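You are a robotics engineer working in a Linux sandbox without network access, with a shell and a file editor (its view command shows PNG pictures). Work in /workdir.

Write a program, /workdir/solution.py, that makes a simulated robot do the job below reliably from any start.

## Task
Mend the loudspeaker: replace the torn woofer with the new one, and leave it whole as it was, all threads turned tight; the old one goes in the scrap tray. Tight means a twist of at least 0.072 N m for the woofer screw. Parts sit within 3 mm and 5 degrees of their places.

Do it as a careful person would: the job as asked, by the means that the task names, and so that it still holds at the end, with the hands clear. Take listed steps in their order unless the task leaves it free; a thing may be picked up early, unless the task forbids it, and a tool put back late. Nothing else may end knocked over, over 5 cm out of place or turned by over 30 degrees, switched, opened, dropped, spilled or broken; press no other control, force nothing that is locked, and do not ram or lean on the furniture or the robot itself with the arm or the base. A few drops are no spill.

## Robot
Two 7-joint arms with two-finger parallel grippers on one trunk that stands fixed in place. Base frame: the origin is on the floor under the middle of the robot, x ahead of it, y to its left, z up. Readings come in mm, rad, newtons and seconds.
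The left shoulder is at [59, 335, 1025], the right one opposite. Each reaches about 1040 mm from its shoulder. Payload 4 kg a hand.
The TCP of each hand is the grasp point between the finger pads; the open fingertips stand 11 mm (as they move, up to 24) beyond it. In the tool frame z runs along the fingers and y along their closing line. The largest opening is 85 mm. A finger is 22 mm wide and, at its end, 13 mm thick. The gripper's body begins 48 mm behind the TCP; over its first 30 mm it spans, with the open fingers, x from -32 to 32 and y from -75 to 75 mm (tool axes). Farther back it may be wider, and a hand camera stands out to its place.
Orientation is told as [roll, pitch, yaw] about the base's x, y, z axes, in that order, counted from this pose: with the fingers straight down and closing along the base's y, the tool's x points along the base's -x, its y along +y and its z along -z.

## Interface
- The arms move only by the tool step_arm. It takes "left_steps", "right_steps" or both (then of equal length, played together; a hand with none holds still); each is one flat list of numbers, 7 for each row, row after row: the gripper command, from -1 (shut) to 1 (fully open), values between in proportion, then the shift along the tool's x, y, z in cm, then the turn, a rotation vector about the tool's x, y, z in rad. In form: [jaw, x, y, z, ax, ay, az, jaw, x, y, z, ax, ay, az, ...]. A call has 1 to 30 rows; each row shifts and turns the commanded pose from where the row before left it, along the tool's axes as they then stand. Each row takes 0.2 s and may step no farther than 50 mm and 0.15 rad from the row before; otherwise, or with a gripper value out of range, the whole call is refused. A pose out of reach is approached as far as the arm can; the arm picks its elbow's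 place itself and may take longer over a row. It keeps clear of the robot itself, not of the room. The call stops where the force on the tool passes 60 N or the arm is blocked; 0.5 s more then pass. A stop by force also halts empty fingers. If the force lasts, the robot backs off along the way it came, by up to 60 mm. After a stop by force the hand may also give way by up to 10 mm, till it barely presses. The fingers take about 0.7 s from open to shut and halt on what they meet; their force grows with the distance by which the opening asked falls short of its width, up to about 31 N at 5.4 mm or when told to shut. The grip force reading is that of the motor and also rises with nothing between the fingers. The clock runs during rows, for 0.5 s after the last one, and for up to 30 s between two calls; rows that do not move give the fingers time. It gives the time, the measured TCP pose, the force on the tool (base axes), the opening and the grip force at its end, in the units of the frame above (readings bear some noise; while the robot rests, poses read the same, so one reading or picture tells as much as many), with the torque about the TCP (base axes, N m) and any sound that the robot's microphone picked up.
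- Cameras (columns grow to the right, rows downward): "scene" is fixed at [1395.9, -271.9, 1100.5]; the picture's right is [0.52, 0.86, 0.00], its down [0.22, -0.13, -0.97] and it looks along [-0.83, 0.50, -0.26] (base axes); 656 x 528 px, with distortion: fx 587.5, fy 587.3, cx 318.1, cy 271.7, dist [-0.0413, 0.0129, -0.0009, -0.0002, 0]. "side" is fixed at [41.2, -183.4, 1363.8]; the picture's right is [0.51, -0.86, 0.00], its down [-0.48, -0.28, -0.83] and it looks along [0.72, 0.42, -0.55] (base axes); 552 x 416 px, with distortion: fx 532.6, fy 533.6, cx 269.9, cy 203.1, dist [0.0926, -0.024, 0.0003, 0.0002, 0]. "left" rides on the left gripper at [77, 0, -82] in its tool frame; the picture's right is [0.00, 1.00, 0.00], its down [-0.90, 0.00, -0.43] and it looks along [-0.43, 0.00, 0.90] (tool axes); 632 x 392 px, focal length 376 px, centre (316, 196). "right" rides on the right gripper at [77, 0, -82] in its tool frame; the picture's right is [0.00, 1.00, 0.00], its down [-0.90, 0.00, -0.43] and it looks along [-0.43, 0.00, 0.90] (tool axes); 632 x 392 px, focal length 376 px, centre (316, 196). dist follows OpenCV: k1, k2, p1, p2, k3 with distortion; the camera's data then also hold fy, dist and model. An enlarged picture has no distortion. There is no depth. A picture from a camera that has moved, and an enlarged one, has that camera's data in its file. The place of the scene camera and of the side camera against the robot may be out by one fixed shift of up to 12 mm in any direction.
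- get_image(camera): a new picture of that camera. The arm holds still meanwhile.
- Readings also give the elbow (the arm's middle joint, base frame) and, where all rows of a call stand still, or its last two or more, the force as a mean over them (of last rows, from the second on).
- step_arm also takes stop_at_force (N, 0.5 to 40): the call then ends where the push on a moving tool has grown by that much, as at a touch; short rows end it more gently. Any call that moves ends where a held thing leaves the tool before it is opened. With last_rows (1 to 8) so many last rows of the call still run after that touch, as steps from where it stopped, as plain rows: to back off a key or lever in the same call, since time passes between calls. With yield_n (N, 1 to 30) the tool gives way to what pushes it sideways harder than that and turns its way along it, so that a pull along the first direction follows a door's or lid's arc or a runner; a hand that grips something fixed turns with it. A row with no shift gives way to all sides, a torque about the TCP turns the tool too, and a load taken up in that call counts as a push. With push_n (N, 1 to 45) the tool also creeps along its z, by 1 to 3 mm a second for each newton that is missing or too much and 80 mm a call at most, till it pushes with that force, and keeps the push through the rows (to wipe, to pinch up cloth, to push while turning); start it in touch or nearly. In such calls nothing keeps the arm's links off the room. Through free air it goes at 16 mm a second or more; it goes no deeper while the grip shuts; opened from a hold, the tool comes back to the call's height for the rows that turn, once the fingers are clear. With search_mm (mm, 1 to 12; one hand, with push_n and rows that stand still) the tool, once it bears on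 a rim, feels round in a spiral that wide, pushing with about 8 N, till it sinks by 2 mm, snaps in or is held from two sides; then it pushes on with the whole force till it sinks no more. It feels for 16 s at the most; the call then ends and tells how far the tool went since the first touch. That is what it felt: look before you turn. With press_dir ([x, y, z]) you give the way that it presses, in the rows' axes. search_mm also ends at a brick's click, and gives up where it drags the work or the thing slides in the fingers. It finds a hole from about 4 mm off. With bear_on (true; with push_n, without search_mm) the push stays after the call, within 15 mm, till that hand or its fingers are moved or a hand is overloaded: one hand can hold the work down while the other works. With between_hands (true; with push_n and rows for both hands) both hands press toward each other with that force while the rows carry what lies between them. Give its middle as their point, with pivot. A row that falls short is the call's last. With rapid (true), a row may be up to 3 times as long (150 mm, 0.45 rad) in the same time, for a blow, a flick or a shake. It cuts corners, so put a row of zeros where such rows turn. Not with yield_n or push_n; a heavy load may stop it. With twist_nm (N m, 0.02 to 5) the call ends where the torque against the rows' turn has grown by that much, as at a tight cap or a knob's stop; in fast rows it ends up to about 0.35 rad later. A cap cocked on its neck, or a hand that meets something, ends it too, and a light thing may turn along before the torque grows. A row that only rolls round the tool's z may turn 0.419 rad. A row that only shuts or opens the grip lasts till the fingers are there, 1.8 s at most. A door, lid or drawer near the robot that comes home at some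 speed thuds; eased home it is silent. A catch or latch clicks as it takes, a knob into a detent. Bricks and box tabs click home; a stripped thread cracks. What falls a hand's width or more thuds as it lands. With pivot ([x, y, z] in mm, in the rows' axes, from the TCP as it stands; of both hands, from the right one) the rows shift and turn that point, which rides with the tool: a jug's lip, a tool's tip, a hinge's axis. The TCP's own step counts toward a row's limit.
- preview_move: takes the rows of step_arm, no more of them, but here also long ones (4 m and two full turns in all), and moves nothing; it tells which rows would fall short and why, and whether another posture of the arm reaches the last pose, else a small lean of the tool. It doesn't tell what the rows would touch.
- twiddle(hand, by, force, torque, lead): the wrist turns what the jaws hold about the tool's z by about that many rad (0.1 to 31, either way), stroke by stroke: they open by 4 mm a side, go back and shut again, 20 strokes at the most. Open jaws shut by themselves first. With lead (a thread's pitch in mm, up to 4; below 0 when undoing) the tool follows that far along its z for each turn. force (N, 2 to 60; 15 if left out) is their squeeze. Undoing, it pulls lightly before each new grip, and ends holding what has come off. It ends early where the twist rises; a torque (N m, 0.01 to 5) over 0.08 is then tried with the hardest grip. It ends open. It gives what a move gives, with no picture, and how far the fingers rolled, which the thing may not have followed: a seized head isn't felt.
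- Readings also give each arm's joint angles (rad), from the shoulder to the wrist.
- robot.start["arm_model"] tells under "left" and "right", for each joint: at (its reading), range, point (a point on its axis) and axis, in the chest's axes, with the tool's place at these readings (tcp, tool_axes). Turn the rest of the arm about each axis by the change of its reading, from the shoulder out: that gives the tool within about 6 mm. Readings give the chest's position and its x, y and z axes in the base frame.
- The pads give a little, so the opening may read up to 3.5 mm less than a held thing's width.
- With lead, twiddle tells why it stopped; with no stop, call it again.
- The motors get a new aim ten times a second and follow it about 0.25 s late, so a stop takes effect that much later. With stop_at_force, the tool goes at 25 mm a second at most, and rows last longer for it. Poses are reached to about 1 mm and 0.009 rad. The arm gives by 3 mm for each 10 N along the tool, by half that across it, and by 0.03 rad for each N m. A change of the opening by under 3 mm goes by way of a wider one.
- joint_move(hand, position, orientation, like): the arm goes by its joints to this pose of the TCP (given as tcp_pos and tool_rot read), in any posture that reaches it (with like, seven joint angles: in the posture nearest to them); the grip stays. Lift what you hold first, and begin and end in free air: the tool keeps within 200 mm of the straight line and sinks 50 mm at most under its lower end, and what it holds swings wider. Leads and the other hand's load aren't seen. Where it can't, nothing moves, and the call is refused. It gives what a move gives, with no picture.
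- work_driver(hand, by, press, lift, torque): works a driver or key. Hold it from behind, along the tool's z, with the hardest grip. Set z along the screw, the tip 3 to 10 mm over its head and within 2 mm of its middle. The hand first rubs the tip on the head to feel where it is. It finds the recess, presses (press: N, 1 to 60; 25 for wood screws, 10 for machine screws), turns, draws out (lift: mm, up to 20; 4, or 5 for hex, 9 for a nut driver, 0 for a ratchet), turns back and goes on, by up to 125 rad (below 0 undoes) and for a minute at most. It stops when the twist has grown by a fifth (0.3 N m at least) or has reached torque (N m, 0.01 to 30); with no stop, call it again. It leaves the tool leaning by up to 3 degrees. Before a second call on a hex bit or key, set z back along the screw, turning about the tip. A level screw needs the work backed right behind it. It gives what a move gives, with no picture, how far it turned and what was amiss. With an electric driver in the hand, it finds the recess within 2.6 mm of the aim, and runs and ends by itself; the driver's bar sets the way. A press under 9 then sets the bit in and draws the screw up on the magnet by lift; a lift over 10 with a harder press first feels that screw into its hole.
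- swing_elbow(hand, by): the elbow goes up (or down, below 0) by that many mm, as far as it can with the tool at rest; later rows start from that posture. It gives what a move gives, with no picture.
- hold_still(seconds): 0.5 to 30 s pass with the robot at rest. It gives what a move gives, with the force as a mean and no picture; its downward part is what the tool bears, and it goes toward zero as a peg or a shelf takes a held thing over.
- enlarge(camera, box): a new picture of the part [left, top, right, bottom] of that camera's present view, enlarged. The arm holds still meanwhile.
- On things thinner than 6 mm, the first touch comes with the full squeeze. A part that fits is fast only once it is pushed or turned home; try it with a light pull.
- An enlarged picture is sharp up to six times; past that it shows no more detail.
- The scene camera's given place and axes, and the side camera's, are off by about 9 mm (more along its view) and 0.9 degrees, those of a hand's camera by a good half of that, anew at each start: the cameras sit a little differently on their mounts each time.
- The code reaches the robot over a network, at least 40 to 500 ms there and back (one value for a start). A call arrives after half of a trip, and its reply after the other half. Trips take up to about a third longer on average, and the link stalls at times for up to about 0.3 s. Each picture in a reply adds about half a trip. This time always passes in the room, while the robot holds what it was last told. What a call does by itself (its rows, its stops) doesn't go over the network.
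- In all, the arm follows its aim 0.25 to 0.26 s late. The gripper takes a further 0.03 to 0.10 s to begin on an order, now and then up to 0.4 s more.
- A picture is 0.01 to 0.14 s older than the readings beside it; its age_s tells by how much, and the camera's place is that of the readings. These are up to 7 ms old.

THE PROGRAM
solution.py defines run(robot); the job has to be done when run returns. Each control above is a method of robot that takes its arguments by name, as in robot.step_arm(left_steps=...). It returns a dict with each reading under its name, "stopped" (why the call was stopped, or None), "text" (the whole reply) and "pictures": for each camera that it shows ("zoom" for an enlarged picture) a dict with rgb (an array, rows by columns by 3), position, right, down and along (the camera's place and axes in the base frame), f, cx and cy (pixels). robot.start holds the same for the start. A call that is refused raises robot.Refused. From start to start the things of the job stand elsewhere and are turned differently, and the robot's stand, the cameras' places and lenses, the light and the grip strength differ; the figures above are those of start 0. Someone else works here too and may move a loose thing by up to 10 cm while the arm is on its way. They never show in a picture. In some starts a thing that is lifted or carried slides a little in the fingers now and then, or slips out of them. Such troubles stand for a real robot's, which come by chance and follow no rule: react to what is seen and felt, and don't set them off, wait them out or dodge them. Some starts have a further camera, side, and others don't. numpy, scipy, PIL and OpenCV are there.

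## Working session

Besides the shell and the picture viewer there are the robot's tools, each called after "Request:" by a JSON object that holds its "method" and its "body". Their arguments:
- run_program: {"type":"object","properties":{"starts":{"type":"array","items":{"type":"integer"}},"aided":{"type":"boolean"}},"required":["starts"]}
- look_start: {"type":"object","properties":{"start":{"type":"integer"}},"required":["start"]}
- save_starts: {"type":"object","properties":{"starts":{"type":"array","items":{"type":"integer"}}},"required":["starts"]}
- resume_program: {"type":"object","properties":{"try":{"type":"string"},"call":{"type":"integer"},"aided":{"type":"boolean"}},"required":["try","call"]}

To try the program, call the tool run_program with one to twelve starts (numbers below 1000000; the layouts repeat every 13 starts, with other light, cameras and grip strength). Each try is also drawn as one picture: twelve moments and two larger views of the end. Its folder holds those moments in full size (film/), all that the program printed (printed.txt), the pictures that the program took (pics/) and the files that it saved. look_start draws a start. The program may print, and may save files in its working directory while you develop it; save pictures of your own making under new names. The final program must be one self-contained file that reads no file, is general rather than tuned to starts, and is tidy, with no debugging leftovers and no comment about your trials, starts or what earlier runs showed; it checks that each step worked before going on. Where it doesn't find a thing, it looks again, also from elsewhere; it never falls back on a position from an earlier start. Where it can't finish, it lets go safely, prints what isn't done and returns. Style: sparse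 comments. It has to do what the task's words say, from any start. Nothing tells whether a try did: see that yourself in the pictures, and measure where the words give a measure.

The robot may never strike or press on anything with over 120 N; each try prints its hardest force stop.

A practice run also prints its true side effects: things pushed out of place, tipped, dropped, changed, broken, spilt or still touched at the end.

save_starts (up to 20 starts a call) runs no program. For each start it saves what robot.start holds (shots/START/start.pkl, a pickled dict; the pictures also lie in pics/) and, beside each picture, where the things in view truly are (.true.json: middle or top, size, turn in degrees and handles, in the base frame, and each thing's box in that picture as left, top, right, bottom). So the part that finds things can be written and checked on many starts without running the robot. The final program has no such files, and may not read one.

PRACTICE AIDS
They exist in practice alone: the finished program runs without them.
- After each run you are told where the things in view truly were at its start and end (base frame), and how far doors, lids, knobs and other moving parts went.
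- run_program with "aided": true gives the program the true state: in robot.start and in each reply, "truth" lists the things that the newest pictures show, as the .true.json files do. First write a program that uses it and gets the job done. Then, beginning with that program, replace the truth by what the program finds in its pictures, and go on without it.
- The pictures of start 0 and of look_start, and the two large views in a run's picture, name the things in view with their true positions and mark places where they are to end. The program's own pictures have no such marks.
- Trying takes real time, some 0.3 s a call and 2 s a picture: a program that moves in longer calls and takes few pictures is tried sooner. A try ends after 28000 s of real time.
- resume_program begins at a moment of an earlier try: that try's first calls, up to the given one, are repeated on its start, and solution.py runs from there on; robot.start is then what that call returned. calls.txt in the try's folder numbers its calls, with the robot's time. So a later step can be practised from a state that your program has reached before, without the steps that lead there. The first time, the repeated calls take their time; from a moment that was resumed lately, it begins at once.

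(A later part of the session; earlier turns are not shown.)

```bash
cd /workdir && cat runs/018_start1/log.txt | head -150; ls runs/018_start1; cat dev/e10.py
```

```text
home 3 6.4 [ 430.1  130.2 1150.5] F [0.5 0.5 0.9] w 85.2 el [ 159.5  286.9 1432.8] q [ 0.45  0.26 -0.06  1.22  0.02  1.66  2.34]
pregrasp 6 12.1 [ 363.1  231.8 1022.1] F [-0.4 -0.4 -0.2] w 68.2 el [ 194.8  251.  1416.1] q [ 0.56  0.37  0.5   1.61 -0.23  1.63 -0.1 ]
gripped 10 17.8 [361.8 233.1 952.5] F [-0.3  0.5 -0.6] w 42.0 el [ 220.8  245.9 1402. ] q [ 0.53  0.44  0.47  1.75 -0.26  1.42 -0.04]
grip tip [ 82.4   0.3 189.4] [-0.4  -0.   -0.92] 42.0
lifted 12 19.6 [ 359.   234.7 1036.9] F [ 0.7 -0.1 -2.3] w 42.0 el [ 184.9  262.3 1420.8] q [ 0.53  0.34  0.48  1.6  -0.22  1.66 -0.11]
lift tip [ 83.1  -0.  189.5] [-0.4  -0.   -0.92] 42.0
x tip [ 83.    0.5 189.4] [-0.4  -0.   -0.92] 42.0
over tip [ 83.2   0.9 188.6] [-0.4  -0.01 -0.92] 42.0
over tip [ 83.    0.7 188.5] [-0.4  -0.01 -0.92] 42.0
   seat (0, 0) [0.  0.2 2.5]
    seated 32.9 [0.  0.2 2.5] [-0.8  0.2  2.1] [ 0.08  0.08 -0.01] screw 867.0 2.0 shaft 0.2 
    handturn 35.4 [0.1 0.1 1.4] [-0.5  1.9 -2.2] [ 0.24  0.21 -0.03] screw 867.0 10.0 shaft 81.6 
    handturn 37.8 [0.  0.2 1.7] [-0.8  1.8  2.1] [ 0.27  0.17 -0.06] screw 867.0 17.0 shaft 81.6 
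    handturn 40.3 [-0.3  0.4  1.7] [-0.2  0.7  0.4] [ 0.11  0.02 -0.02] screw 867.0 24.0 shaft 81.6 
    handturn 42.8 [-0.   0.3  1.7] [0.3 1.1 2.4] [ 0.27 -0.03  0.01] screw 867.0 31.0 shaft 81.6 
    handturn 45.3 [-0.3  0.3  1.7] [ 0.1  1.6 -0.1] [ 0.2  -0.02  0.  ] screw 867.0 37.0 shaft 81.6 
    handturn 47.7 [0.1 0.3 1.7] [-0.2  1.1  0.1] [0.25 0.04 0.  ] screw 867.0 44.0 shaft 81.6 
    twist 50.1 [0.1 0.4 3.5] [-1.2  1.7 11.2] [ 0.32  0.3  -0.04] screw 869.0 -80.0 shaft 1036.2 
    undo 51.9 [-0.1  0.5  6. ] [-1.1  1.6 10.2] [ 0.3   0.31 -0.02] screw 872.0 -61.0 shaft 2134.6 
over tip [ 83.5   0.6 189.4] [-0.4  -0.   -0.91] 42.0
over tip [ 83.6   1.2 189. ] [-0.4  -0.   -0.92] 42.0
   seat (0, 0) [-0.   0.7  1.4]
    seated 63.1 [-0.   0.7  1.4] [-0.7  0.2  2.2] [ 0.02  0.07 -0.01] screw 867.0 2.0 shaft 2467.9 
    twist 65.4 [-0.3  0.6  3.3] [-1.2  0.7  9.6] [0.14 0.26 0.  ] screw 869.0 73.0 shaft 3271.2 
    undo 67.1 [-0.1  0.8  5.6] [-0.8 -0.1  9.5] [ 0.2   0.26 -0.01] screw 871.0 22.0 shaft 4302.9 
over tip [ 83.    1.4 188.9] [-0.41 -0.   -0.91] 42.0
over tip [ 83.2   1.  188.5] [-0.41 -0.01 -0.91] 42.0
   seat (0, 0) [0.1 0.8 2.3]
    seated 74.3 [0.1 0.8 2.3] [0.  0.7 1.8] [ 0.13 -0.09 -0.04] screw 867.0 2.0 shaft 4635.4 
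    twist 76.5 [-0.1  0.5  4. ] [ 0.5  0.8 10.3] [ 0.12  0.02 -0.04] screw 869.0 142.0 shaft 5506.8 
    undo 78.2 [-0.2  0.6  5.8] [-0.1  0.6 10.6] [ 0.09 -0.03 -0.01] screw 871.0 -22.0 shaft 6434.2 
over tip [ 83.5   0.6 189.2] [-0.4  -0.01 -0.92] 42.0
over tip [ 84.    1.2 188.5] [-0.41 -0.   -0.91] 42.0
   seat (0, 0) [-0.5  0.7  2.2]
    seated 88.3 [-0.5  0.7  2.2] [ 0.1 -0.6  2.6] [0.04 0.08 0.  ] screw 867.0 2.0 shaft 6575.9 
    twist 91.0 [-0.7  0.8  3.9] [-1.8 -0.8 11.5] [ 0.12  0.36 -0.01] screw 869.0 -37.0 shaft 7642.0 
    undo 92.7 [-0.2  0.6  6.6] [-1.4  0.4  9.6] [0.07 0.27 0.03] screw 872.0 -50.0 shaft 8714.2 
x tip [ 84.1   0.6 188.2] [-0.4  -0.   -0.91] 42.0
poke 88 98.3 [3.3990e+02 2.0000e-01 1.0819e+03] F [ 0.   0.4 -4.1] w 42.0 el [ 119.   247.2 1432.1] q [ 0.97  0.25 -0.24  1.55  0.49  1.37  1.48]
poke tip [ 83.4   1.1 188.2] [-0.41 -0.   -0.91] 42.0
[-0.361  0.845 -0.466  1.998 -1.011  1.251  2.665] [ 348.9 -444.8 1306.8]
    39.4 -0.5 1.1 -5.0
    36.5 -0.3 -0.3 -5.0
    33.1 -2.6 3.2 -4.5
  ! 96 ['heard: click']
    29.8 0.5 -0.2 5.0
    26.5 0.5 0.6 5.0
    24.3 -1.4 0.8 5.0
    22.1 -4.5 4.6 5.0
    20.3 -6.7 6.4 5.0
5.0
poked tip [ 84.1   0.8 188.1] [-0.41 -0.   -0.91] 42.0
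over tip [ 84.1   0.8 188.1] [-0.41 -0.   -0.91] 42.0
over tip [ 83.9   1.  189.1] [-0.41 -0.   -0.91] 42.0
   seat (0, 0) [0.5 0.4 5.4]
   seat (1.3, 0) [0.3 0.5 5.2]
   seat (-1.3, 0) [-0.9 -0.   5.4]
   seat (0, 1.3) [0.4 0.8 5.3]
   seat (0, -1.3) [-1.6 -1.9  8.3]
    seated 157.3 [-1.2 -1.7 20.8] [ 1.2  0.2 -3.8] [ 0.02  0.   -0.02] screw 872.0 -82.0 shaft 8991.3 
    slow 158.6 [-1.  -1.  11.5] [ 0.   0.2 -2.9] [ 0.01 -0.02  0.02] screw 872.0 -82.0 shaft 8991.3 
    slow 159.8 [-0.4 -0.2  5.4] [-0.6  0.5  3.4] [0.24 0.01 0.02] screw 872.0 -103.0 shaft 8971.7 
    slow 161.2 [0.  0.7 5. ] [0.  1.  4.4] [0.31 0.   0.01] screw 871.0 69.0 shaft 8784.7 
    slow 162.4 [-0.2  0.4  4.4] [-0.9  0.9  3.2] [0.32 0.12 0.01] screw 871.0 -155.0 shaft 8560.6 
    slow 163.8 [0.2 0.5 4. ] [-0.1  1.3  4.6] [ 0.28  0.   -0.04] screw 870.0 -14.0 shaft 8342.8 
    slow 165.0 [-0.   0.4  3.2] [-0.6  1.3  5.6] [0.36 0.06 0.03] screw 870.0 84.0 shaft 8080.8 
    slow 166.3 [-0.5  0.5  3. ] [-0.5  1.4  3.7] [0.24 0.06 0.05] screw 872.0 -140.0 shaft 7812.2 
    slow 167.6 [-0.4  0.4  2.6] [-0.6  1.5  4. ] [ 0.26 -0.01 -0.01] screw 872.0 -140.0 shaft 7623.0 
    off 168.9 [-0.2 -1.4 22.1] [ 0.1  0.5 -3.3] [ 0.   -0.03  0.  ] screw 869.0 -73.0 shaft 7557.8 
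over tip [ 83.7   1.4 189.3] [-0.41 -0.   -0.91] 42.0
over tip [ 84.3   1.2 188.4] [-0.41 -0.   -0.91] 42.0
   seat (0, 0) [-1.   0.7  2.8]
   seat (1.3, 0) [ 1.4 -0.1  5.8]
   seat (-1.3, 0) [-0.7  0.4  2.7]
   seat (0, 1.3) [-0.3  0.7  2.6]
    handturn 197.6 [-0.6  0.5  2.6] [-0.2  0.   2.2] [-0.17 -0.01  0.05] screw 869.0 -69.0 shaft 7557.8 
    handturn 200.0 [-0.9  0.7  2.7] [0.9 0.4 0.3] [ 0.02  0.02 -0.01] screw 869.0 -63.0 shaft 7557.8 
    handturn 202.5 [-1.2  0.3  2.7] [-0.3  0.7 -1. ] [ 0.02  0.07 -0.01] screw 869.0 -58.0 shaft 7557.8 
    handturn 205.0 [-0.8  0.8  2.7] [ 0.6 -0.2 -0.6] [ 0.01 -0.09  0.  ] screw 869.0 -51.0 shaft 7557.8 
    handturn 207.6 [-0.6  0.7  2.7] [-0.9 -0.1  1. ] [-0.01  0.   -0.01] screw 872.0 -140.0 shaft 7557.8 
    handturn 210.1 [-0.8 -0.2  2.9] [ 0.2 -1.1 -0.4] [0.01 0.04 0.02] screw 869.0 -38.0 shaft 7557.8 
over tip [ 84.    0.7 188.8] [-0.41 -0.01 -0.91] 42.0
over tip [ 84.    0.6 188.2] [-0.41 -0.01 -0.91] 42.0
   seat (0, 0) [-0.5  0.2  7. ]
   seat (1.3, 0) [-0.1 -0.1  7.3]
   seat (-1.3, 0) [-0.  -0.3  7. ]
   seat (0, 1.3) [0.1 0.4 7.2]
   seat (0, -1.3) [-0.3 -0.1  7.1]
    seated 250.1 [-0.1 -1.3 18.6] [-0.2  0.  -3.3] [0.02 0.02 0.03] screw 872.0 -19.0 shaft 7557.8 
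    twist 256.8 [ 1.5 -0.7  5.3] [-0.2  1.1  6. ] [ 0.06 -0.03  0.04] screw 868.0 -3.0 shaft 5775.2 
    off 258.1 [-0.6 -1.  24. ] [-0.5 -0.9 -3.4] [0.03 0.01 0.01] screw 868.0 -99.0 shaft 5673.6 
over tip [ 83.5   0.6 188.4] [-0.4  -0.01 -0.91] 42.0
over tip [ 83.4   0.2 188.7] [-0.41 -0.01 -0.91] 42.0
   seat (0, 0) [ 0.4 -0.2  2.9]
   seat (1.3, 0) [ 0.5 -0.1  2.8]
   seat (-1.3, 0) [ 0.6 -0.1  2.7]
   seat (0, 1.3) [1.  0.  2.6]
    handturn 287.9 [1.3 0.1 2.7] [-0.2 -0.3  0.4] [ 0.02 -0.07  0.01] screw 868.0 -94.0 shaft 5673.6 
    handturn 290.3 [1.2 0.  2.6] [-0.5  1.3  2.7] [ 0.06  0.01 -0.01] screw 868.0 -89.0 shaft 5673.6 
    handturn 292.8 [1.  0.2 2.7] [-0.1  0.5  0.2] [-0.02  0.    0.01] screw 868.0 -85.0 shaft 5673.6 
    handturn 295.3 [1.2 0.5 2.6] [0.9 0.1 3.1] [ 0.05 -0.1   0.01] screw 868.0 -83.0 shaft 5673.6 
    handturn 297.8 [1.3 0.4 2.6] [-0.3  0.4  0.3] [0.03 0.   0.01] screw 868.0 -79.0 shaft 5673.6 
    handturn 300.3 [1.3 0.5 2.6] [-0.7 -0.4  0.2] [ 0.   -0.01  0.01] screw 868.0 -79.0 shaft 5673.6 
over tip [ 83.6   1.4 189.2] [-0.41 -0.   -0.91] 42.0
over tip [ 83.9   1.  188.5] [-0.41 -0.   -0.91] 42.0
   seat (0, 0) [-0.2  0.6  5.5]
   seat (1.3, 0) [ 1.9 -0.5  8.5]
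   seat (-1.3, 0) [-0.1  0.6  5.4]
   seat (0, 1.3) [0.5 0.6 5.3]
   seat (0, -1.3) [0.2 0.2 5.7]
    seated 335.2 [-1.4 -0.9 16.9] [ 1.   0.3 -4.2] [ 0.   -0.02  0.  ] screw 871.0 105.0 shaft 5673.6 
refused last_rows goes with stop_at_force, without extend_with, and is less than the rows
    twist last 335.2 [-1.4 -0.9 16.9] [ 1.   0.3 -4.2] [ 0.   -0.02  0.  ] screw 871.0 105.0 shaft 5673.6 
    off 336.7 [-0.2 -0.9 42. ] [ 0.5 -0.4 -4. ] [0.01 0.01 0.  ] screw 871.0 105.0 shaft 5673.6 
over tip [ 83.8   0.9 188.5] [-0.41 -0.   -0.91] 42.0
over tip [ 84.6   0.5 188.7] [-0.4   0.   -0.91] 42.0
   seat (0, 0) [ 0.1 -0.1  4.8]
   seat (1.3, 0) [-0.2 -0.1  4.9]
   seat (-1.3, 0) [-0.4 -0.1  5. ]
   seat (0, 1.3) [0.2 0.1 4.9]
   seat (0, -1.3) [-0.3  0.1  4.9]
    handturn 366.5 [ 2.  -2.3 12.5] [-0.8  0.3 -3.6] [ 0.02 -0.01  0.03] screw 871.0 105.0 shaft 5673.6 
    handturn 369.0 [ 2.1 -0.7  8.5] [ 1.2  0.4 -3.2] [0.02 0.   0.  ] screw 871.0 105.0 shaft 5673.6 
    handturn 371.5 [-0.1 -0.2  5.9] [-0.4 -0.3  0.4] [0.14 0.05 0.02] screw 871.0 105.0 shaft 5673.6 
  ! 336 ['left hand out of reach, approached as far as the arm can: row 2 (row 2: joint 4 at its end (1 is at the shoulder); short by 0.0 mm and 0.017 rad)']
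    handturn 373.9 [ 0.2 -0.   5.7] [0.2 0.8 3. ] [ 0.14  0.08 -0.01] screw 871.0 29.0 shaft 5596.8 
  ! 339 ['left hand out of reach, approached as far as the arm can: row 1 (row 1: joint 4 at its end (1 is at the shoulder); short by 0.0 mm and 0.052 rad)']
    handturn 376.2 [ 0.3 -0.   5.3] [-0.6 -0.2  1.6] [ 0.02 -0.04  0.  ] screw 871.0 168.0 shaft 5374.3 
  ! 342 ['left hand out of reach, approached as far as the arm can: row 1 (row 1: joint 4 at its end (1 is at the shoulder); short by 0.0 mm and 0.052 rad)']
    handturn 378.5 [0.4 0.2 4.8] [0.  0.3 3. ] [-0.02 -0.02  0.02] screw 870.0 -54.0 shaft 5148.9 
  ! 345 ['left hand out of reach, approached as far as the arm can: row 1 (row 1: joint 4 at its end (1 is at the shoulder); short by 7.0 mm and 0.0 rad)']
over tip [ 84.6   0.6 188.2] [-0.41 -0.01 -0.91] 42.0
  ! 347 ['left hand out of reach, approached as far as the arm can: row 1 (row 1: joint 4 at its end (1 is at the shoulder); short by 35.0 mm and 0.0 rad)']
over tip [ 84.1   0.4 188.8] [-0.41 -0.01 -0.91] 42.0
   seat (0, 0) [0.7 0.4 6.4]
   seat (1.3, 0) [ 0.7 -0.2  6.5]
   seat (-1.3, 0) [ 0.1 -0.1  6.5]
   seat (0, 1.3) [0.8 0.  6.5]
   seat (0, -1.3) [ 0.3 -0.3  6.7]
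    seated 417.8 [-0.8 -1.  19. ] [ 0.5  0.  -4.3] [0.01 0.   0.02] screw 872.0 -142.0 shaft 5082.6 
    twist hard 424.5 [ 6.6  1.9 -0.9] [ 1.4  0.8 13.1] [ 0.2  -0.71  0.01] screw 867.0 120.0 shaft 2200.9 
    off 425.7 [-0.1 -1.   5.3] [ 0.3 -0.1 -3.8] [ 0.   -0.01  0.02] screw 867.0 117.0 shaft 2031.7 
over tip [ 88.    1.2 183.1] [-0.44 -0.01 -0.9 ] 42.0
over tip [ 88.3   1.1 182.5] [-0.43 -0.01 -0.9 ] 42.0
   seat (0, 0) [-0.5 -0.1  2.4]
    handturn 436.0 [-0.3 -0.1  2.4] [ 0.1 -0.1  0.7] [ 0.04  0.02 -0.01] screw 867.0 117.0 shaft 2031.7 
    handturn 438.6 [-0.3 -0.1  2.5] [-1.9  0.4  2.5] [0.11 0.21 0.02] screw 867.0 117.0 shaft 2031.7 
    handturn 441.1 [0.  0.1 2.5] [0.2 1.3 0.7] [ 0.25  0.08 -0.05] screw 867.0 117.0 shaft 2031.7 
    handturn 443.5 [-0.  -0.2  2.5] [-1.4  1.8  1.4] [ 0.26  0.22 -0.01] screw 867.0 117.0 shaft 2031.7 
    handturn 446.0 [-0.1  0.2  2.4] [0.  2.9 1.7] [ 0.41  0.22 -0.02] screw 867.0 117.0 shaft 2031.7 
calls.txt
data.pkl
film
film.png
log.txt
pics
printed.txt
solution.py
def state(b,tag):
    print('   ',tag,b.now['clock'],*[(n[:5],b.T[n].get('centre',b.T[n].get('top')),b.T[n]['yaw']) for n in (NEW,SPK,BLK,DRV,'scrap tray') if n in b.T])
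def inhand(b,tag):
    L=b.left; b.pic(tag); p,R=L.pose(); t=b.T[NEW]
    print(tag,b.now['clock'],(R.T@(t['centre']-p)).round(1),t['tilt'],'yaw',t['yaw'],'w',L.read('width'),L.read('gripper_force'),'F',L.read('force'))
def run(robot):
    b=Bot(robot); L=b.left; state(b,'start')
    b.right.go(([300,-430,1150],attitude(-0.6)))
    L.go(([400,130,1200],attitude(0.1))); b.pic('over0'); state(b,'over')
    top=np.array(b.T[DRV]['centre'])+[0,0,67]
    V=[(15,0,0,280,316,90),(15,15,0,175,316,120),(15,-20,0,200,500,70),(60,0,20,280,110,90),(100,15,0,190,130,100),(100,-20,0,280,316,230),(150,0,-20,270,530,110),(190,10,0,165,316,60),(190,-20,0,260,200,170)]
    for i,(y,t,r,d,u,v) in enumerate(V):
        R=Rot.from_euler('xyz',np.radians([r,-t,y])).as_matrix()@FLIP
        L.go(viewpose(top,R,d,u,v),still=2); b.zoom('cal%d'%i,top,35); top=np.array(b.T[DRV]['centre'])+[0,0,67]
    state(b,'cal')
    for k in range(2):
        n=np.array(b.T[NEW]['centre']); a=radial(n); R=attitude(a+np.pi,np.radians(15),a); pad=np.array([0,0,22.])
        L.go((L.aim[0]*[1,1,0]+[0,0,1050],None),(n*[1,1,0]+[0,0,1030]-R@pad,R),still=1); b.pic('newhigh'); b.zoom('newzoom',n+[0,0,18],70); state(b,'high')
        n=np.array(b.T[NEW]['centre']); g=n*[1,1,0]+[0,0,791+(0,3)[k]]
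        L.go((g+[0,0,70]-R@pad,R),jaw=28/42.5-1,still=1); b.pic('preplug'); state(b,'pre'); n=np.array(b.T[NEW]['centre']); g=n*[1,1,0]+[0,0,791+(0,3)[k]]
        L.put(g+[0,0,25],R,pad,tries=1); L.put(g,R,pad,tol=0.8,tries=2); print('at',L.at(pad)-g,L.read('force')); L.grip(0,4); inhand(b,'plug'); p0=L.aim[0]
        L.shift([0,0,30],mm=10,still=1); inhand(b,'up30')
        if L.read('width')<10: L.grip(60); L.shift([0,0,100]); inhand(b,'lost'); continue
        L.shift([0,0,150],mm=25,still=1); inhand(b,'up180')
        w=np.array(b.T[OLD]['centre']); a=radial(w)
        L.go((w*[1,1,0]+[0,0,985],attitude(a+np.pi,np.radians(15),a)),mm=25,still=1); inhand(b,'overspk')
        L.go((p0+[0,0,180],R),(p0+[0,0,15],R),mm=25,still=1); inhand(b,'back')
        L.shift([0,0,-20],mm=3,stop_at_force=3); inhand(b,'down'); L.grip(34,3); L.shift([0,0,100]); inhand(b,'left')
    L.go((L.aim[0]*[1,1,0]+[0,0,1080],None)); b.pic('x'); state(b,'drv')
    tip=take_driver(b); state(b,'took')
    L.shift([0,0,130]); tip_in_hand(b,'hi')
    for i,s in enumerate(spots(b)[::2]):
        R=attitude(radial(s)+0.5,LEAN); L.go((s+[0,0,80]-R@tip,R),still=1); tip_in_hand(b,'held'); b.zoom('heldz',L.at(np.array([20,0,70])),60)
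    stow_driver(b); state(b,'end')
    w=np.array(b.T[OLD]['centre'])+[0,0,18]; R=attitude(radial(w)+0.5,0.25)
    L.go((L.aim[0]*[1,1,0]+[0,0,1080],None),viewpose(w,R,240,316,120),still=1); b.pic('spk'); b.zoom('spk0',w,60); state(b,'end')
```

View /workdir/start0/pics/000_scene.png

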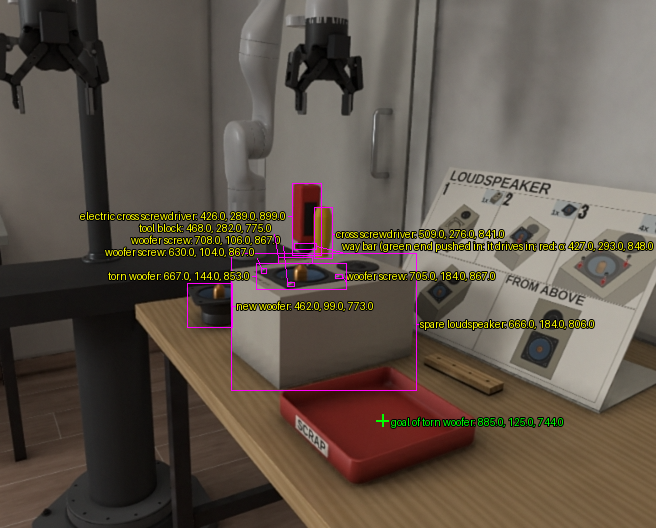

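```bash
cd /workdir && grep -n "work_driver" dev/*.py | cut -c1-260; grep -l work_driver runs/*/calls.txt; for f in $(grep -l work_driver runs/*/calls.txt); do d=$(dirname $f); echo == $d; grep -n work_driver $f | cut -c1-250; done
```

```text
dev/e2.py:22:    r=b.note(robot.work_driver(hand='left', by=-60, press=12, lift=4)); print(r['text'])
runs/003_start0/calls.txt
runs/004_start0/calls.txt
runs/005_start0/calls.txt
runs/006_start0/calls.txt
runs/007_start0/calls.txt
== runs/003_start0
12:12 102.3 s work_driver
== runs/004_start0
12:12 94.4 s work_driver
21:21 183.5 s work_driver
== runs/005_start0
12:12 102.3 s work_driver
== runs/006_start0
12:12 102.3 s work_driver
== runs/007_start0
12:12 102.3 s work_driver
```

```bash
cd /workdir && cat runs/017_start1/log.txt | cut -c1-200; cat shots/0/pics/000_scene.true.json | head -c 5000
```

```text
home 3 6.3 [ 429.5  130.1 1149.8] F [-0.8  0.4 -0.8] w 85.2 el [ 158.6  288.3 1430.2] q [ 0.47  0.26 -0.04  1.23  0.01  1.66  2.34]
pregrasp 6 12.1 [ 364.6  232.1 1023. ] F [-0.5 -0.5 -0.2] w 68.2 el [ 195.8  254.  1416.1] q [ 0.54  0.37  0.48  1.6  -0.22  1.63 -0.1 ]
gripped 10 17.7 [361.7 232.9 952.6] F [-0.4  0.3 -0.9] w 42.0 el [ 221.   239.8 1402.4] q [ 0.54  0.45  0.48  1.74 -0.26  1.43 -0.05]
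grip tip [ 83.4   2.2 189. ] [-0.41 -0.01 -0.91] 42.0
lifted 12 19.6 [ 358.   233.4 1036.8] F [ 0.7 -0.2 -3.1] w 42.0 el [ 185.7  260.5 1418.5] q [ 0.55  0.34  0.48  1.59 -0.22  1.66 -0.12]
lift tip [ 83.9   2.8 189. ] [-0.41 -0.01 -0.91] 42.0
carry tip [ 83.9   2.8 189. ] [-0.41 -0.01 -0.91] 42.0
over tip [ 83.7   1.9 188.1] [-0.4  -0.01 -0.92] 42.0
   seat (0, 0) [-0.  -0.2  1.7]
   tip [ 0.3 -0.3  6.4] [-1.1  0.9 11.1] [ 0.17  0.24 -0.03] 2778.1
   tip [ 0.7 -0.3  6.4] [-1.5  0.7  9.4] [ 0.13  0.22 -0.01] 5158.2
over tip [ 84.1   2.3 189. ] [-0.4  -0.01 -0.92] 42.0
   seat (0, 0) [0.4 0.3 1.7]
   tip [0.3 0.5 6. ] [0.6 1.2 9.9] [ 0.23  0.15 -0.02] 7954.7
   tip [0.1 0.5 6. ] [-0.7  0.6 10.7] [0.17 0.14 0.  ] 10339.2
over tip [ 84.1   2.1 189. ] [-0.41 -0.01 -0.91] 42.0
   seat (0, 0) [0.2 0.3 1.6]
   tip [0.7 1.  6.2] [-1.6  0.4 10. ] [0.12 0.21 0.  ] 13258.0
   tip [1.9 0.6 5.8] [-0.5  0.9  9.8] [0.18 0.22 0.03] 15717.2
over tip [ 85.    2.1 188.1] [-0.41 -0.01 -0.91] 42.0
   seat (0, 0) [-0.3  0.7  1.1]
   tip [0.4 0.6 5.9] [-0.3 -0.1 12. ] [ 0.1   0.23 -0.01] 18713.1
   tip [0.4 0.6 5.9] [-0.3  0.8 10.5] [ 0.13  0.2  -0.03] 21089.6
[([597.0, 13.0, 872.0], 0), ([595.0, 91.0, 872.0], 0), ([675.0, 16.0, 872.0], 0), ([673.0, 94.0, 872.0], 0)]
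stow tip [ 85.8   1.6 188.6] [-0.41 -0.01 -0.91] 42.0
above 59 105.3 [ 360.7  230.9 1109.8] F [-0.1  0.5 -2.7] w 42.0 el [ 175.9  278.6 1425. ] q [ 0.46  0.3   0.37  1.4  -0.19  1.88 -0.19]
stow tip [ 85.2   1.4 188.5] [-0.42 -0.01 -0.91] 42.0
in 65 111.9 [ 359.9  233.9 1006.4] F [ 0.4 -0.3 -2.7] w 42.0 el [ 198.1  269.6 1419.5] q [ 0.44  0.36  0.35  1.65 -0.2   1.57 -0.14]
[361.60447299 232.03017291 799.60266317]
[361.0, 229.0, 899.0] 1 [404.0, 235.0, 775.0]
screw gripped 75 126.8 [594.4  90.8 897.3] F [ 0.2 -0.3  0.8] w 8.9 el [ 287.   232.2 1363.3] q [ 0.42  0.63 -0.14  1.53  0.37  0.77  2.31]
   screw [-0.3 -0.2  7.4] 0
   in [-0.8 -0.1 -6.6] [ 0.7 -0.2  0.2]
   screw [ 0. -0. -4.] 0 [437.0, -4.0, 773.0] 0
screw gripped 96 150.6 [597.2  13.4 897.2] F [-1.4 -0.2  3.1] w 8.8 el [ 301.5  199.9 1343. ] q [ 0.51  0.71 -0.18  1.37  0.38  0.85  2.33]
   screw [ 0.1 -0.1  7.9] 0
   in [ 0.2 -0.4 -6.8] [0.4 1.1 0. ]
   screw [ 0.  0. -4.] 0 [437.0, -4.0, 773.0] 0
screw gripped 116 171.7 [674.3  15.2 897.3] F [-0.5  0.   2.2] w 9.1 el [ 349.8  193.8 1300.4] q [ 0.46  0.86 -0.18  1.06  0.36  1.    2.4 ]
   screw [-0.2 -0.8  7.2] 0
   in [-0.5  0.3  0. ] [ 0.4 -0.6 -0.2]
   screw [  2.   2. -48.] 78 [437.0, -4.0, 773.0] 0
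screw gripped 137 193.4 [671.7  93.3 897.4] F [-1.1 -1.3  3.7] w 8.7 el [ 339.3  231.1 1320.2] q [ 0.36  0.78 -0.16  1.23  0.35  0.92  2.37]
   screw [ 0.8 -0.6  7.8] 1
   in [-1.4 -0.6 -6.9] [ 0.1 -0.6  0.1]
   screw [-1. -2. -4.] 0 [438.0, -5.0, 773.0] 0
   lift [634.9  53.1 874.8] [-0.5  0.2 -4.5] 19.9
   lift [634.6  52.5 886.6] [-0.2 -0.9 -4.1] 19.9
   lift [634.5  51.7 906.2] [-0.2  0.1 -4.4] 19.9
   lift [634.9  51.9 937.1] [ 0.6  0.2 -5.1] 19.9
[635.0, 52.0, 920.0] 0
tray 166 232.2 [811.   40.3 829.7] F [ 0.  -0.4 -4.4] w 19.9 el [ 396.8  172.6 1224.9] q [ 0.45  1.07  0.23  0.91 -0.31  0.69  0.17]
[ 0.40341503  0.55758235 -0.0487253 ]
[821.0, 36.0, 777.0] 0
   lift [438.8  -5.3 795.6] [-0.9 -0.2 -3.3] 20.2
   lift [438.7  -5.6 806.2] [-0.1  0.  -4.8] 20.2
   lift [438.6  -4.3 826.6] [ 0.3  0.9 -3.6] 20.2
   lift [438.   -5.3 856.7] [ 0.  -0.2 -4.3] 20.2
[438.0, -5.0, 839.0] 0
{'name': 'new woofer', 'centre': [638.0, 54.0, 925.0], 'size': [98.0, 98.0, 67.0], 'yaw': 93.0, 'tilt': 0, 'foot_top_z': [891.0, 959.0]} [634.0, 93.0, 806.0] [635.   53.5 871. ]
    [-2.20819817  0.33788686 15.4055909 ]
    [-0.43812505 -0.72236349  0.20545479]
[(array([ 2.2, -0.2,  3. ]), 34), (array([-0.3, -0.3,  1. ]), 0), (array([-0.2, -0.8,  1. ]), 0), (array([-75.7,  -2.7,   3. ]), 34)]
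[(array([ 2.2, -0.2,  2. ]), 35), (array([-0.3, -0.3,  1. ]), 0), (array([-0.2, -0.8,  1. ]), 0), (array([-75.7,  -2.7,   2. ]), 35)] [634.0, 93.0, 806.0]
[(array([ 2.2, -0.2,  3. ]), 37), (array([-0.3, -0.3,  1. ]), 0), (array([-0.2, -0.8,  1. ]), 0), (array([-75.7,  -2.7,   3. ]), 37)] [634.0, 93.0, 806.0]
[635.0, 53.0, 853.0] 92.0 0 [(array([ 2.2, -0.2,  2. ]), 36), (array([-0.3, -0.3,  1. ]), 0), (array([-0.2, -0.8,  1. ]), 0), (array([-75.7,  -2.7,   2. ]), 36)]
pregrasp 208 284.1 [ 364.8  228.4 1022.9] F [ 0.2 -0.7 -0.4] w 68.4 el [ 199.1  269.4 1419.5] q [ 0.44  0.36  0.34  1.6  -0.2   1.62 -0.18]
gripped 212 290.6 [359.5 227.8 952.1] F [ 0.2  0.4 -0.7] w 42.4 el [ 222.   257.6 1406.4] q [ 0.45  0.43  0.35  1.75 -0.23  1.41 -0.13]
grip tip [ 85.3  -4.  187.6] [-0.41  0.02 -0.91] 42.4
lifted 214 292.5 [ 359.7  228.4 1037.6] F [-0.3  0.6 -2.8] w 42.4 el [ 186.4  274.9 1423.1] q [ 0.45  0.33  0.35  1.58 -0.2   1.66 -0.19]
lift tip [ 86.2  -3.3 187.8] [-0.41  0.02 -0.91] 42.4
poke 217 299.9 [ 341.2    5.  1080.3] F [ 0.4  0.1 -3.1] w 42.4 el [ 122.4  249.6 1433.5] q [ 0.95  0.25 -0.26  1.56  0.49  1.36  1.48]
poke tip [ 85.8  -3.7 187.6] [-0.41  0.02 -0.91] 42.4
[-0.335  0.836 -0.431  1.983 -1.009  1.279  2.658] [ 347.7 -437.3 1308.4]
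    40.3 -0.3 -0.4 -5.0
    37.8 0.4 -0.4 -5.0
    34.0 0.4 0.1 -5.0
    31.3 -1.8 2.4 -4.8
    29.4 -2.2 3.6 -4.4
  ! 228 ['heard: click']
    24.1 -0.1 0.9 5.0
    21.3 -2.0 1.3 5.0
    19.7 -2.9 3.6 5.0
5.0
poked tip [ 85.6  -2.6 187.3] [-0.41  0.01 -0.91] 42.0
carry tip [ 85.6  -2.6 187.3] [-0.41  0.01 -0.91] 42.0
over tip [ 86.   -2.8 187.8] [-0.41  0.01 -0.91] 42.0
   seat (0, 0) [ 1.3 -0.4  4.8]
   tip [ 2.3 -1.  -1.9] [-0.5 -1.1  5.9] [ 0.44 -0.23  0.11] 21054.0
   tip [ 3.8 -0.8 -1.7] [1.2 0.6 7.8] [ 0.08 -0.08  0.04] 20450.1
   tip [ 4.7 -1.  -2. ] [0.5 0.2 9.7] [-0.1   0.41  0.05] 19799.1
   tip [  4.4  -1.6 -10.7] [ 0.7 -1.6  7.4] [-0.02 -0.32  0.14] 19376.0
   tip [  3.5  -1.5 -10.5] [-0.3 -0.6 10.2] [0.05 0.28 0.06] 18606.4
   tip [  3.   -1.6 -10.5] [ 1.1 -0.4  8.8] [-0.09 -0.1   0.15] 17752.1
   tip [  2.4  -1.5 -10.5] [ 0.8 -0.2  6.7] [-0.13 -0.41 -0.01] 16867.2
over tip [ 87.   -1.3 186.5] [-0.41  0.01 -0.91] 42.0
   seat (0, 0) [-0.5 -0.3  6.9]
   tip [-0.1 -0.1  5.2] [-0.6  0.5  8.6] [0.08 0.14 0.02] 15979.8
   tip [-0.4 -0.4  3.1] [-0.7 -0.3  7.6] [0.12 0.18 0.  ] 14993.6
   tip [ 2.6 -0.5  0.5] [-0.1  0.3  7.5] [-0.06 -0.03  0.25] 14303.0
   tip [ 4.3 -1.1 -0.1] [0.1 0.8 9.2] [0.28 0.07 0.16] 13840.3
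   tip [ 4.3 -1.3 -1. ] [ 0.5  0.  11.2] [0.15 0.07 0.06] 13382.4
   tip [ 3.9 -0.9 -0.8] [1.4 0.4 8.3] [ 0.2  -0.41  0.04] 12927.2
   tip [ 4.6 -1.4 -1.9] [-0.3 -0.5  8.1] [-0.32 -0.29  0.  ] 12509.6
over tip [ 86.8  -0.9 183.1] [-0.42  0.01 -0.91] 42.0
   seat (0, 0) [ 0.1 -0.3  6.3]
   tip [ 0.1 -0.1  5.1] [-0.8  0.6  8.9] [0.09 0.11 0.  ] 11792.8
   tip [ 0.2 -0.2  2.9] [-0.3  0.2  8.6] [0.13 0.12 0.02] 10871.3
   tip [ 1.6 -0.6  1.1] [ 2.9 -0.6 10.1] [0.14 0.81 0.12] 10125.0
   tip [ 4.5 -0.6 -0.5] [1.4 0.2 9.3] [-0.14 -0.18  0.33] 9662.2
   tip [ 4.6 -0.9 -1.1] [1.5 0.4 8.2] [-0.08 -0.17  0.26] 9199.9
   tip [ 5.7 -1.1 -2.2] [ 2.1 -0.5  6.4] [-0.18 -0.54  0.13] 8745.5
   tip [ 4.4 -0.8 -2.7] [1.1 0.3 9.5] [-0.03 -0.15  0.16] 8292.4
over tip [ 86.7  -1.3 179.8] [-0.43  0.   -0.9 ] 42.0
   seat (0, 0) [ 0.1 -0.5  1. ]
   tip [ 1.6  2.5 -0.3] [-0.8  2.7  9.8] [0.34 0.12 0.01] 7478.7
   tip [ 3.3  2.5 -0.1] [-0.6  1.8  9. ] [ 0.34 -0.04  0.02] 6333.2
   tip [ 3.5  2.4 -0.1] [-0.5  1.2  9.6] [ 0.36 -0.02 -0.01] 5208.0
   tip [ 3.7  2.3 -0.1] [-0.2  1.1  9.1] [ 0.32  0.   -0.02] 4076.8
   tip [ 3.4  2.3 -0.1] [0.2 1.2 8.8] [ 0.27  0.04 -0.03] 2952.2
   tip [ 3.7  2.3 -0.1] [0.7 0.6 8.6] [ 0.34 -0.03  0.01] 1836.5
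   tip [ 3.6  2.2 -0.1] [0.3 0.5 7.7] [ 0.32 -0.03 -0.03] 689.1
[([671.0, 14.0, 867.0], 0), ([593.0, 13.0, 867.0], 0), ([478.0, 37.0, 743.0], 78), ([600.0, 78.0, 873.0], 58)]
x tip [ 86.4  -0.7 179. ] [-0.44  0.01 -0.9 ] 42.0
poke 298 429.3 [ 333.7   -2.3 1073.1] F [ 0.3  0.5 -2.4] w 42.0 el [ 190.   208.6 1406.4] q [ 0.78  0.43  0.23  1.31 -0.42  1.67 -0.89]
poke tip [ 87.4  -1.2 179.1] [-0.43  0.01 -0.9 ] 42.0
[-0.344  0.845 -0.431  1.988 -1.005  1.278  2.674] [ 352.1 -441.4 1304.9]
    43.0 -0.6 -0.0 5.0
    39.7 0.9 0.2 5.0
    37.3 -0.2 0.3 5.0
    34.0 -0.9 1.1 4.8
    32.1 -2.9 3.0 4.4
  ! 309 ['heard: click']
    27.8 -1.0 -0.1 -5.0
    25.5 -1.0 0.2 -5.0
    23.9 -2.4 2.6 -5.0
-5.0
poked tip [ 86.7  -1.  179. ] [-0.43  0.   -0.9 ] 42.0
stow tip [ 87.6  -1.3 179. ] [-0.43  0.   -0.9 ] 42.0
above 320 455.3 [ 354.8  227.8 1097.8] F [-0.1 -0.2 -2.3] w 42.0 el [ 170.6  289.8 1426.2] q [ 0.41  0.28  0.27  1.45 -0.17  1.83 -0.23]
stow tip [ 86.8  -0.9 179. ] [-0.43  0.01 -0.9 ] 42.0
in 326 464.9 [355.7 230.2 945.2] F [-0.5 -0.2 -1.6] w 42.0 el [ 221.4  264.6 1408.4] q [ 0.41  0.43  0.29  1.77 -0.21  1.38 -0.13]
[362.10779274 231.33043045 746.37248098]
[358.0, 231.0, 899.0] 2 [404.0, 235.0, 775.0]
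{"time_s": 0.0, "things": [{"name": "spare loudspeaker", "centre": [666.0, 184.0, 806.0], "size": [150.0, 230.0, 133.0], "yaw": 2.0, "tilt": 0, "foot_top_z": [740.0, 873.0], "box": [231, 253, 416, 390]}, {"name": "new woofer", "centre": [462.0, 99.0, 773.0], "size": [98.0, 98.0, 67.0], "yaw": -99.0, "tilt": 0, "foot_top_z": [740.0, 807.0], "box": [187, 283, 232, 327]}, {"name": "woofer screw", "centre": [630.0, 104.0, 867.0], "size": [9.0, 9.0, 16.0], "yaw": 2.0, "tilt": 0, "foot_top_z": [859.0, 875.0], "box": [261, 268, 266, 273]}, {"name": "woofer screw", "centre": [627.0, 182.0, 867.0], "size": [9.0, 9.0, 16.0], "yaw": 2.0, "tilt": 0, "foot_top_z": [859.0, 875.0]}, {"name": "woofer screw", "centre": [708.0, 106.0, 867.0], "size": [9.0, 9.0, 16.0], "yaw": 2.0, "tilt": 0, "foot_top_z": [859.0, 875.0], "box": [287, 282, 294, 286]}, {"name": "woofer screw", "centre": [705.0, 184.0, 867.0], "size": [9.0, 9.0, 16.0], "yaw": 2.0, "tilt": 0, "foot_top_z": [859.0, 875.0], "box": [335, 274, 342, 278]}, {"name": "torn woofer", "centre": [667.0, 144.0, 853.0], "size": [98.0, 98.0, 67.0], "yaw": 2.0, "tilt": 0, "foot_top_z": [820.0, 887.0], "box": [256, 263, 346, 289]}, {"name": "scrap tray", "top": [885.0, 125.0, 744.0], "size": [164.0, 164.0], "yaw": 0.0}, {"name": "electric cross screwdriver", "centre": [426.0, 289.0, 899.0], "size": [42.0, 42.0, 134.0], "yaw": -8.0, "tilt": 0, "foot_top_z": [832.0, 966.0], "box": [292, 183, 321, 255]}, {"name": "cross screwdriver", "centre": [509.0, 276.0, 841.0], "size": [32.0, 28.0, 190.0], "yaw": -8.0, "tilt": 1, "foot_top_z": [746.0, 936.0], "box": [314, 207, 332, 258]}, {"name": "way bar (green end pushed in: it drives in; red: o", "centre": [427.0, 293.0, 848.0], "moves": "slides", "axis": [-0.13, -0.99, 0.01], "now": -5.0, "shut_open":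 [-5.0, 5.0], "box": [294, 243, 316, 249]}, {"name": "electric cross screwdriver shaft", "centre": [426.0, 288.0, 795.0], "moves": "turns", "axis": [0.0, 0.01, 1.0], "pivot": [426.0, 287.0, 746.0], "now": -0.0, "shut_open": [0.0, 360.0]}, {"name": "tool block", "centre": [468.0, 282.0, 775.0], "size": [190.0, 70.0, 70.0], "yaw": -8.0, "tilt": 0, "foot_top_z": [740.0, 810.0], "box": [278, 257, 312, 263]}]}
```

```bash
cd /workdir && cat dev/e2.py; cat runs/003_start0/printed.txt | cut -c1-700 | head -80; echo ======; cat runs/004_start0/printed.txt | cut -c1-700 | head -80
```

```text
def run(robot):
    b=Bot(robot)
    T=b.truth
    d=np.array(T['electric cross screwdriver']['centre']); yaw=np.radians(T['electric cross screwdriver']['yaw'])
    b.go('left', ([d[0],d[1]+0.6,1010],down(yaw)), jaw=0.6); b.show('above','left')
    robot.get_image(camera='left')
    b.go('left', ([d[0],d[1]+0.6,928],down(yaw)), mm=15, still=2); b.show('around','left')
    b.go('left', jaw=-1, still=5); b.show('gripped','left')
    robot.get_image(camera='left')
    p,R=b.pose('left')
    b.go('left', (p+[0,0,150],None), mm=15, still=3); b.show('lifted','left')
    print(T['electric cross screwdriver'], T['electric cross screwdriver shaft'])
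    r=b.note(robot.get_image(camera='left'))
    r=b.note(robot.get_image(camera='side'))
    print(T['electric cross screwdriver'], T['electric cross screwdriver shaft'])
    off=np.array(T['electric cross screwdriver shaft']['pivot'])-b.pose('left')[0]; print(off)
    s=np.array([627.,182,881])
    b.go('left', (s-off+[0,0,10],None),(s-off,None), still=3); b.show('over screw','left')
    r=b.note(robot.enlarge(camera='left', box=[263,60,369,126]))
    r=b.note(robot.enlarge(camera='side', box=[225,185,317,254]))
    print(T['electric cross screwdriver'], T['electric cross screwdriver shaft'])
    r=b.note(robot.work_driver(hand='left', by=-60, press=12, lift=4)); print(r['text'])
    r=b.note(robot.enlarge(camera='left', box=[263,60,369,126]))
    r=b.note(robot.enlarge(camera='side', box=[225,185,317,254]))
    print(r['truth'])
    p,R=b.pose('left')
    b.go('left', (p+[0,0,20],None), mm=5, still=3); b.show('lifted','left')
    r=b.note(robot.enlarge(camera='left', box=[263,60,369,126]))
    r=b.note(robot.enlarge(camera='side', box=[225,170,317,239]))
    print(r['truth'])
above t 1.3 [426.3, 289.2, 1008.5] [0.0, 0.0, -0.14] F [-0.6, 0.0, -0.9] T [0.0, -0.08, 0.0] w 68.3 0.0 stop None []
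around t 3.7 [425.6, 290.6, 930.2] [-0.002, 0.0, -0.14] F [-0.3, -0.3, -0.4] T [-0.01, -0.01, 0.01] w 68.3 0.0 stop None []
gripped t 5.8 [425.7, 290.3, 930.7] [-0.003, -0.002, -0.14] F [0.0, 0.5, 0.0] T [0.02, 0.01, -0.02] w 45.7 28.4 stop None []
lifted t 9.2 [425.6, 290.4, 1079.4] [-0.003, 0.0, -0.14] F [-0.4, 0.1, -4.0] T [0.03, 0.0, 0.0] w 45.7 29.2 stop None []
{'name': 'electric cross screwdriver', 'centre': [426.0, 289.0, 1048.0], 'size': [42.0, 42.0, 134.0], 'yaw': -8.0, 'tilt': 1, 'foot_top_z': [980.0, 1115.0]} {'name': 'electric cross screwdriver shaft', 'centre': [426.0, 288.0, 944.0], 'moves': 'turns', 'axis': [0.0, 0.02, 1.0], 'pivot': [426.0, 287.0, 895.0], 'now': 0.2, 'shut_open': [0.0, 360.0]}
{'name': 'electric cross screwdriver', 'centre': [426.0, 289.0, 1048.0], 'size': [42.0, 42.0, 134.0], 'yaw': -8.0, 'tilt': 1, 'foot_top_z': [980.0, 1115.0]} {'name': 'electric cross screwdriver shaft', 'centre': [426.0, 288.0, 944.0], 'moves': 'turns', 'axis': [0.0, 0.02, 1.0], 'pivot': [426.0, 287.0, 895.0], 'now': 0.2, 'shut_open': [0.0, 360.0]}
[   0.4   -3.4 -184.4]
over screw t 12.2 [626.5, 184.1, 1065.0] [0.0, -0.002, -0.14] F [-0.2, 0.0, -2.9] T [-0.01, 0.01, 0.01] w 45.7 29.4 stop None []
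{'name': 'electric cross screwdriver', 'centre': [627.0, 184.0, 1033.0], 'size': [42.0, 42.0, 134.0], 'yaw': -8.0, 'tilt': 1, 'foot_top_z': [966.0, 1101.0]} {'name': 'electric cross screwdriver shaft', 'centre': [627.0, 182.0, 930.0], 'moves': 'turns', 'axis': [0.0, 0.01, 1.0], 'pivot': [627.0, 182.0, 880.0], 'now': 0.2, 'shut_open': [0.0, 360.0]}
clock: 102.3
left_tcp_pos: [625.5, 181.6, 1062.4]
left_tool_rot: [0.017, -0.004, -0.14]
left_force: [0.4, -0.7, -3.5]
left_torque: [-0.01, 0.0, -0.02]
left_width: 45.7
left_gripper_force: 28.6
left_joint angles: [0.073, 0.75, -0.538, 0.777, 0.375, 1.684, 2.841]
left_elbow: [344.3, 318.0, 1336.9]
right_tcp_pos: [439.8, -134.7, 1097.2]
right_tool_rot: [0.0, 0.0, 0.0]
right_force: [0.0, -0.4, -0.3]
right_torque: [0.03, 0.01, 0.0]
right_width: 85.1
right_gripper_force: 0.0
right_joint angles: [0.089, 0.321, -0.555, 1.358, 0.168, 1.51, 2.512]
right_elbow: [189.9, -325.1, 1427.0]
chest position: [0.2, 0.0, 1024.8]
chest axes: [[1.0, 0.0, -0.0001], [0.0, 1.0, 0.0], [0.0001, 0.0, 1.0]]
turned: 0.0
stopped: it comes no further out
[{'name': 'spare loudspeaker', 'centre': [666.0, 184.0, 806.0], 'size': [150.0, 230.0, 133.0], 'yaw': 2.0, 'tilt': 0, 'foot_top_z': [740.0, 873.0]}, {'name': 'new woofer', 'centre': [462.0, 99.0, 773.0], 'size': [98.0, 98.0, 67.0], 'yaw': -99.0, 'tilt': 0, 'foot_top_z': [740.0, 807.0]}, {'name': 'woofer screw', 'centre': [630.0, 104.0, 867.0], 'size': [9.0, 9.0, 16.0], 'yaw': 2.0, 'tilt': 0, 'foot_top_z': [859.0, 875.0]}, {'name': 'woofer screw', 'centre': [627.0, 182.0, 872.0], 'size': [9.0, 9.0, 16.0], 'yaw': -17.0, 'tilt': 0, 'foot_top_z': [864.0, 880.0]}, {'name': 'woofer screw', 'centre': [708.0, 106.0, 867.0], 'size': [9.0, 9.0, 16.0], 'yaw': 2.0, 'tilt': 0, 'foot_top_z': [859.0, 875.0
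lifted t 104.8 [624.4, 181.2, 1081.6] [0.017, -0.004, -0.14] F [-0.4, -0.2, -3.1] T [0.02, 0.01, 0.01] w 45.7 29.2 stop None []
[{'name': 'spare loudspeaker', 'centre': [666.0, 184.0, 806.0], 'size': [150.0, 230.0, 133.0], 'yaw': 2.0, 'tilt': 0, 'foot_top_z': [740.0, 873.0]}, {'name': 'new woofer', 'centre': [462.0, 99.0, 773.0], 'size': [98.0, 98.0, 67.0], 'yaw': -99.0, 'tilt': 0, 'foot_top_z': [740.0, 807.0]}, {'name': 'woofer screw', 'centre': [630.0, 104.0, 867.0], 'size': [9.0, 9.0, 16.0], 'yaw': 2.0, 'tilt': 0, 'foot_top_z': [859.0, 875.0]}, {'name': 'woofer screw', 'centre': [627.0, 182.0, 872.0], 'size': [9.0, 9.0, 16.0], 'yaw': -19.0, 'tilt': 0, 'foot_top_z': [864.0, 880.0]}, {'name': 'woofer screw', 'centre': [708.0, 106.0, 867.0], 'size': [9.0, 9.0, 16.0], 'yaw': 2.0, 'tilt': 0, 'foot_top_z': [859.0, 875.0
======
lowered t 99.9 [627.0, 181.9, 1071.5] [0.017, -0.005, -0.136] F [1.4, -0.9, -2.8] T [0.01, -0.02, 0.01] w 45.5 28.7 stop None []
    [([630.0, 104.0, 867.0], 2.0, 0), ([627.0, 182.0, 872.0], 9.0, 0), ([708.0, 106.0, 867.0], 2.0, 0), ([705.0, 184.0, 867.0], 2.0, 0)] [([628.0, 182.0, 887.0], [0.0, 0.0, 1.0], 11892.9)]
wd t 183.5 [626.0, 179.6, 1101.7] [0.01, -0.009, 1.012] F [0.0, -0.1, -3.7] T [-0.03, -0.02, 0.01] w 45.1 28.5 stop nothing hangs on the bit []
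['turned: 0.0', 'stopped: nothing hangs on the bit']
    [([630.0, 104.0, 867.0], 2.0, 0), ([627.0, 182.0, 872.0], 41.0, 0), ([708.0, 106.0, 867.0], 2.0, 0), ([705.0, 184.0, 867.0], 2.0, 0)] [([628.0, 181.0, 917.0], [-0.01, 0.0, 1.0], 12583.1)]
up t 185.6 [626.3, 179.4, 1111.2] [0.01, -0.009, 1.012] F [-0.6, -0.7, -2.3] T [0.0, 0.01, -0.01] w 45.1 28.7 stop None []
    [([630.0, 104.0, 867.0], 2.0, 0), ([627.0, 182.0, 872.0], 41.0, 0), ([708.0, 106.0, 867.0], 2.0, 0), ([705.0, 184.0, 867.0], 2.0, 0)] [([628.0, 181.0, 926.0], [-0.01, 0.0, 1.0], 12583.1)]
```

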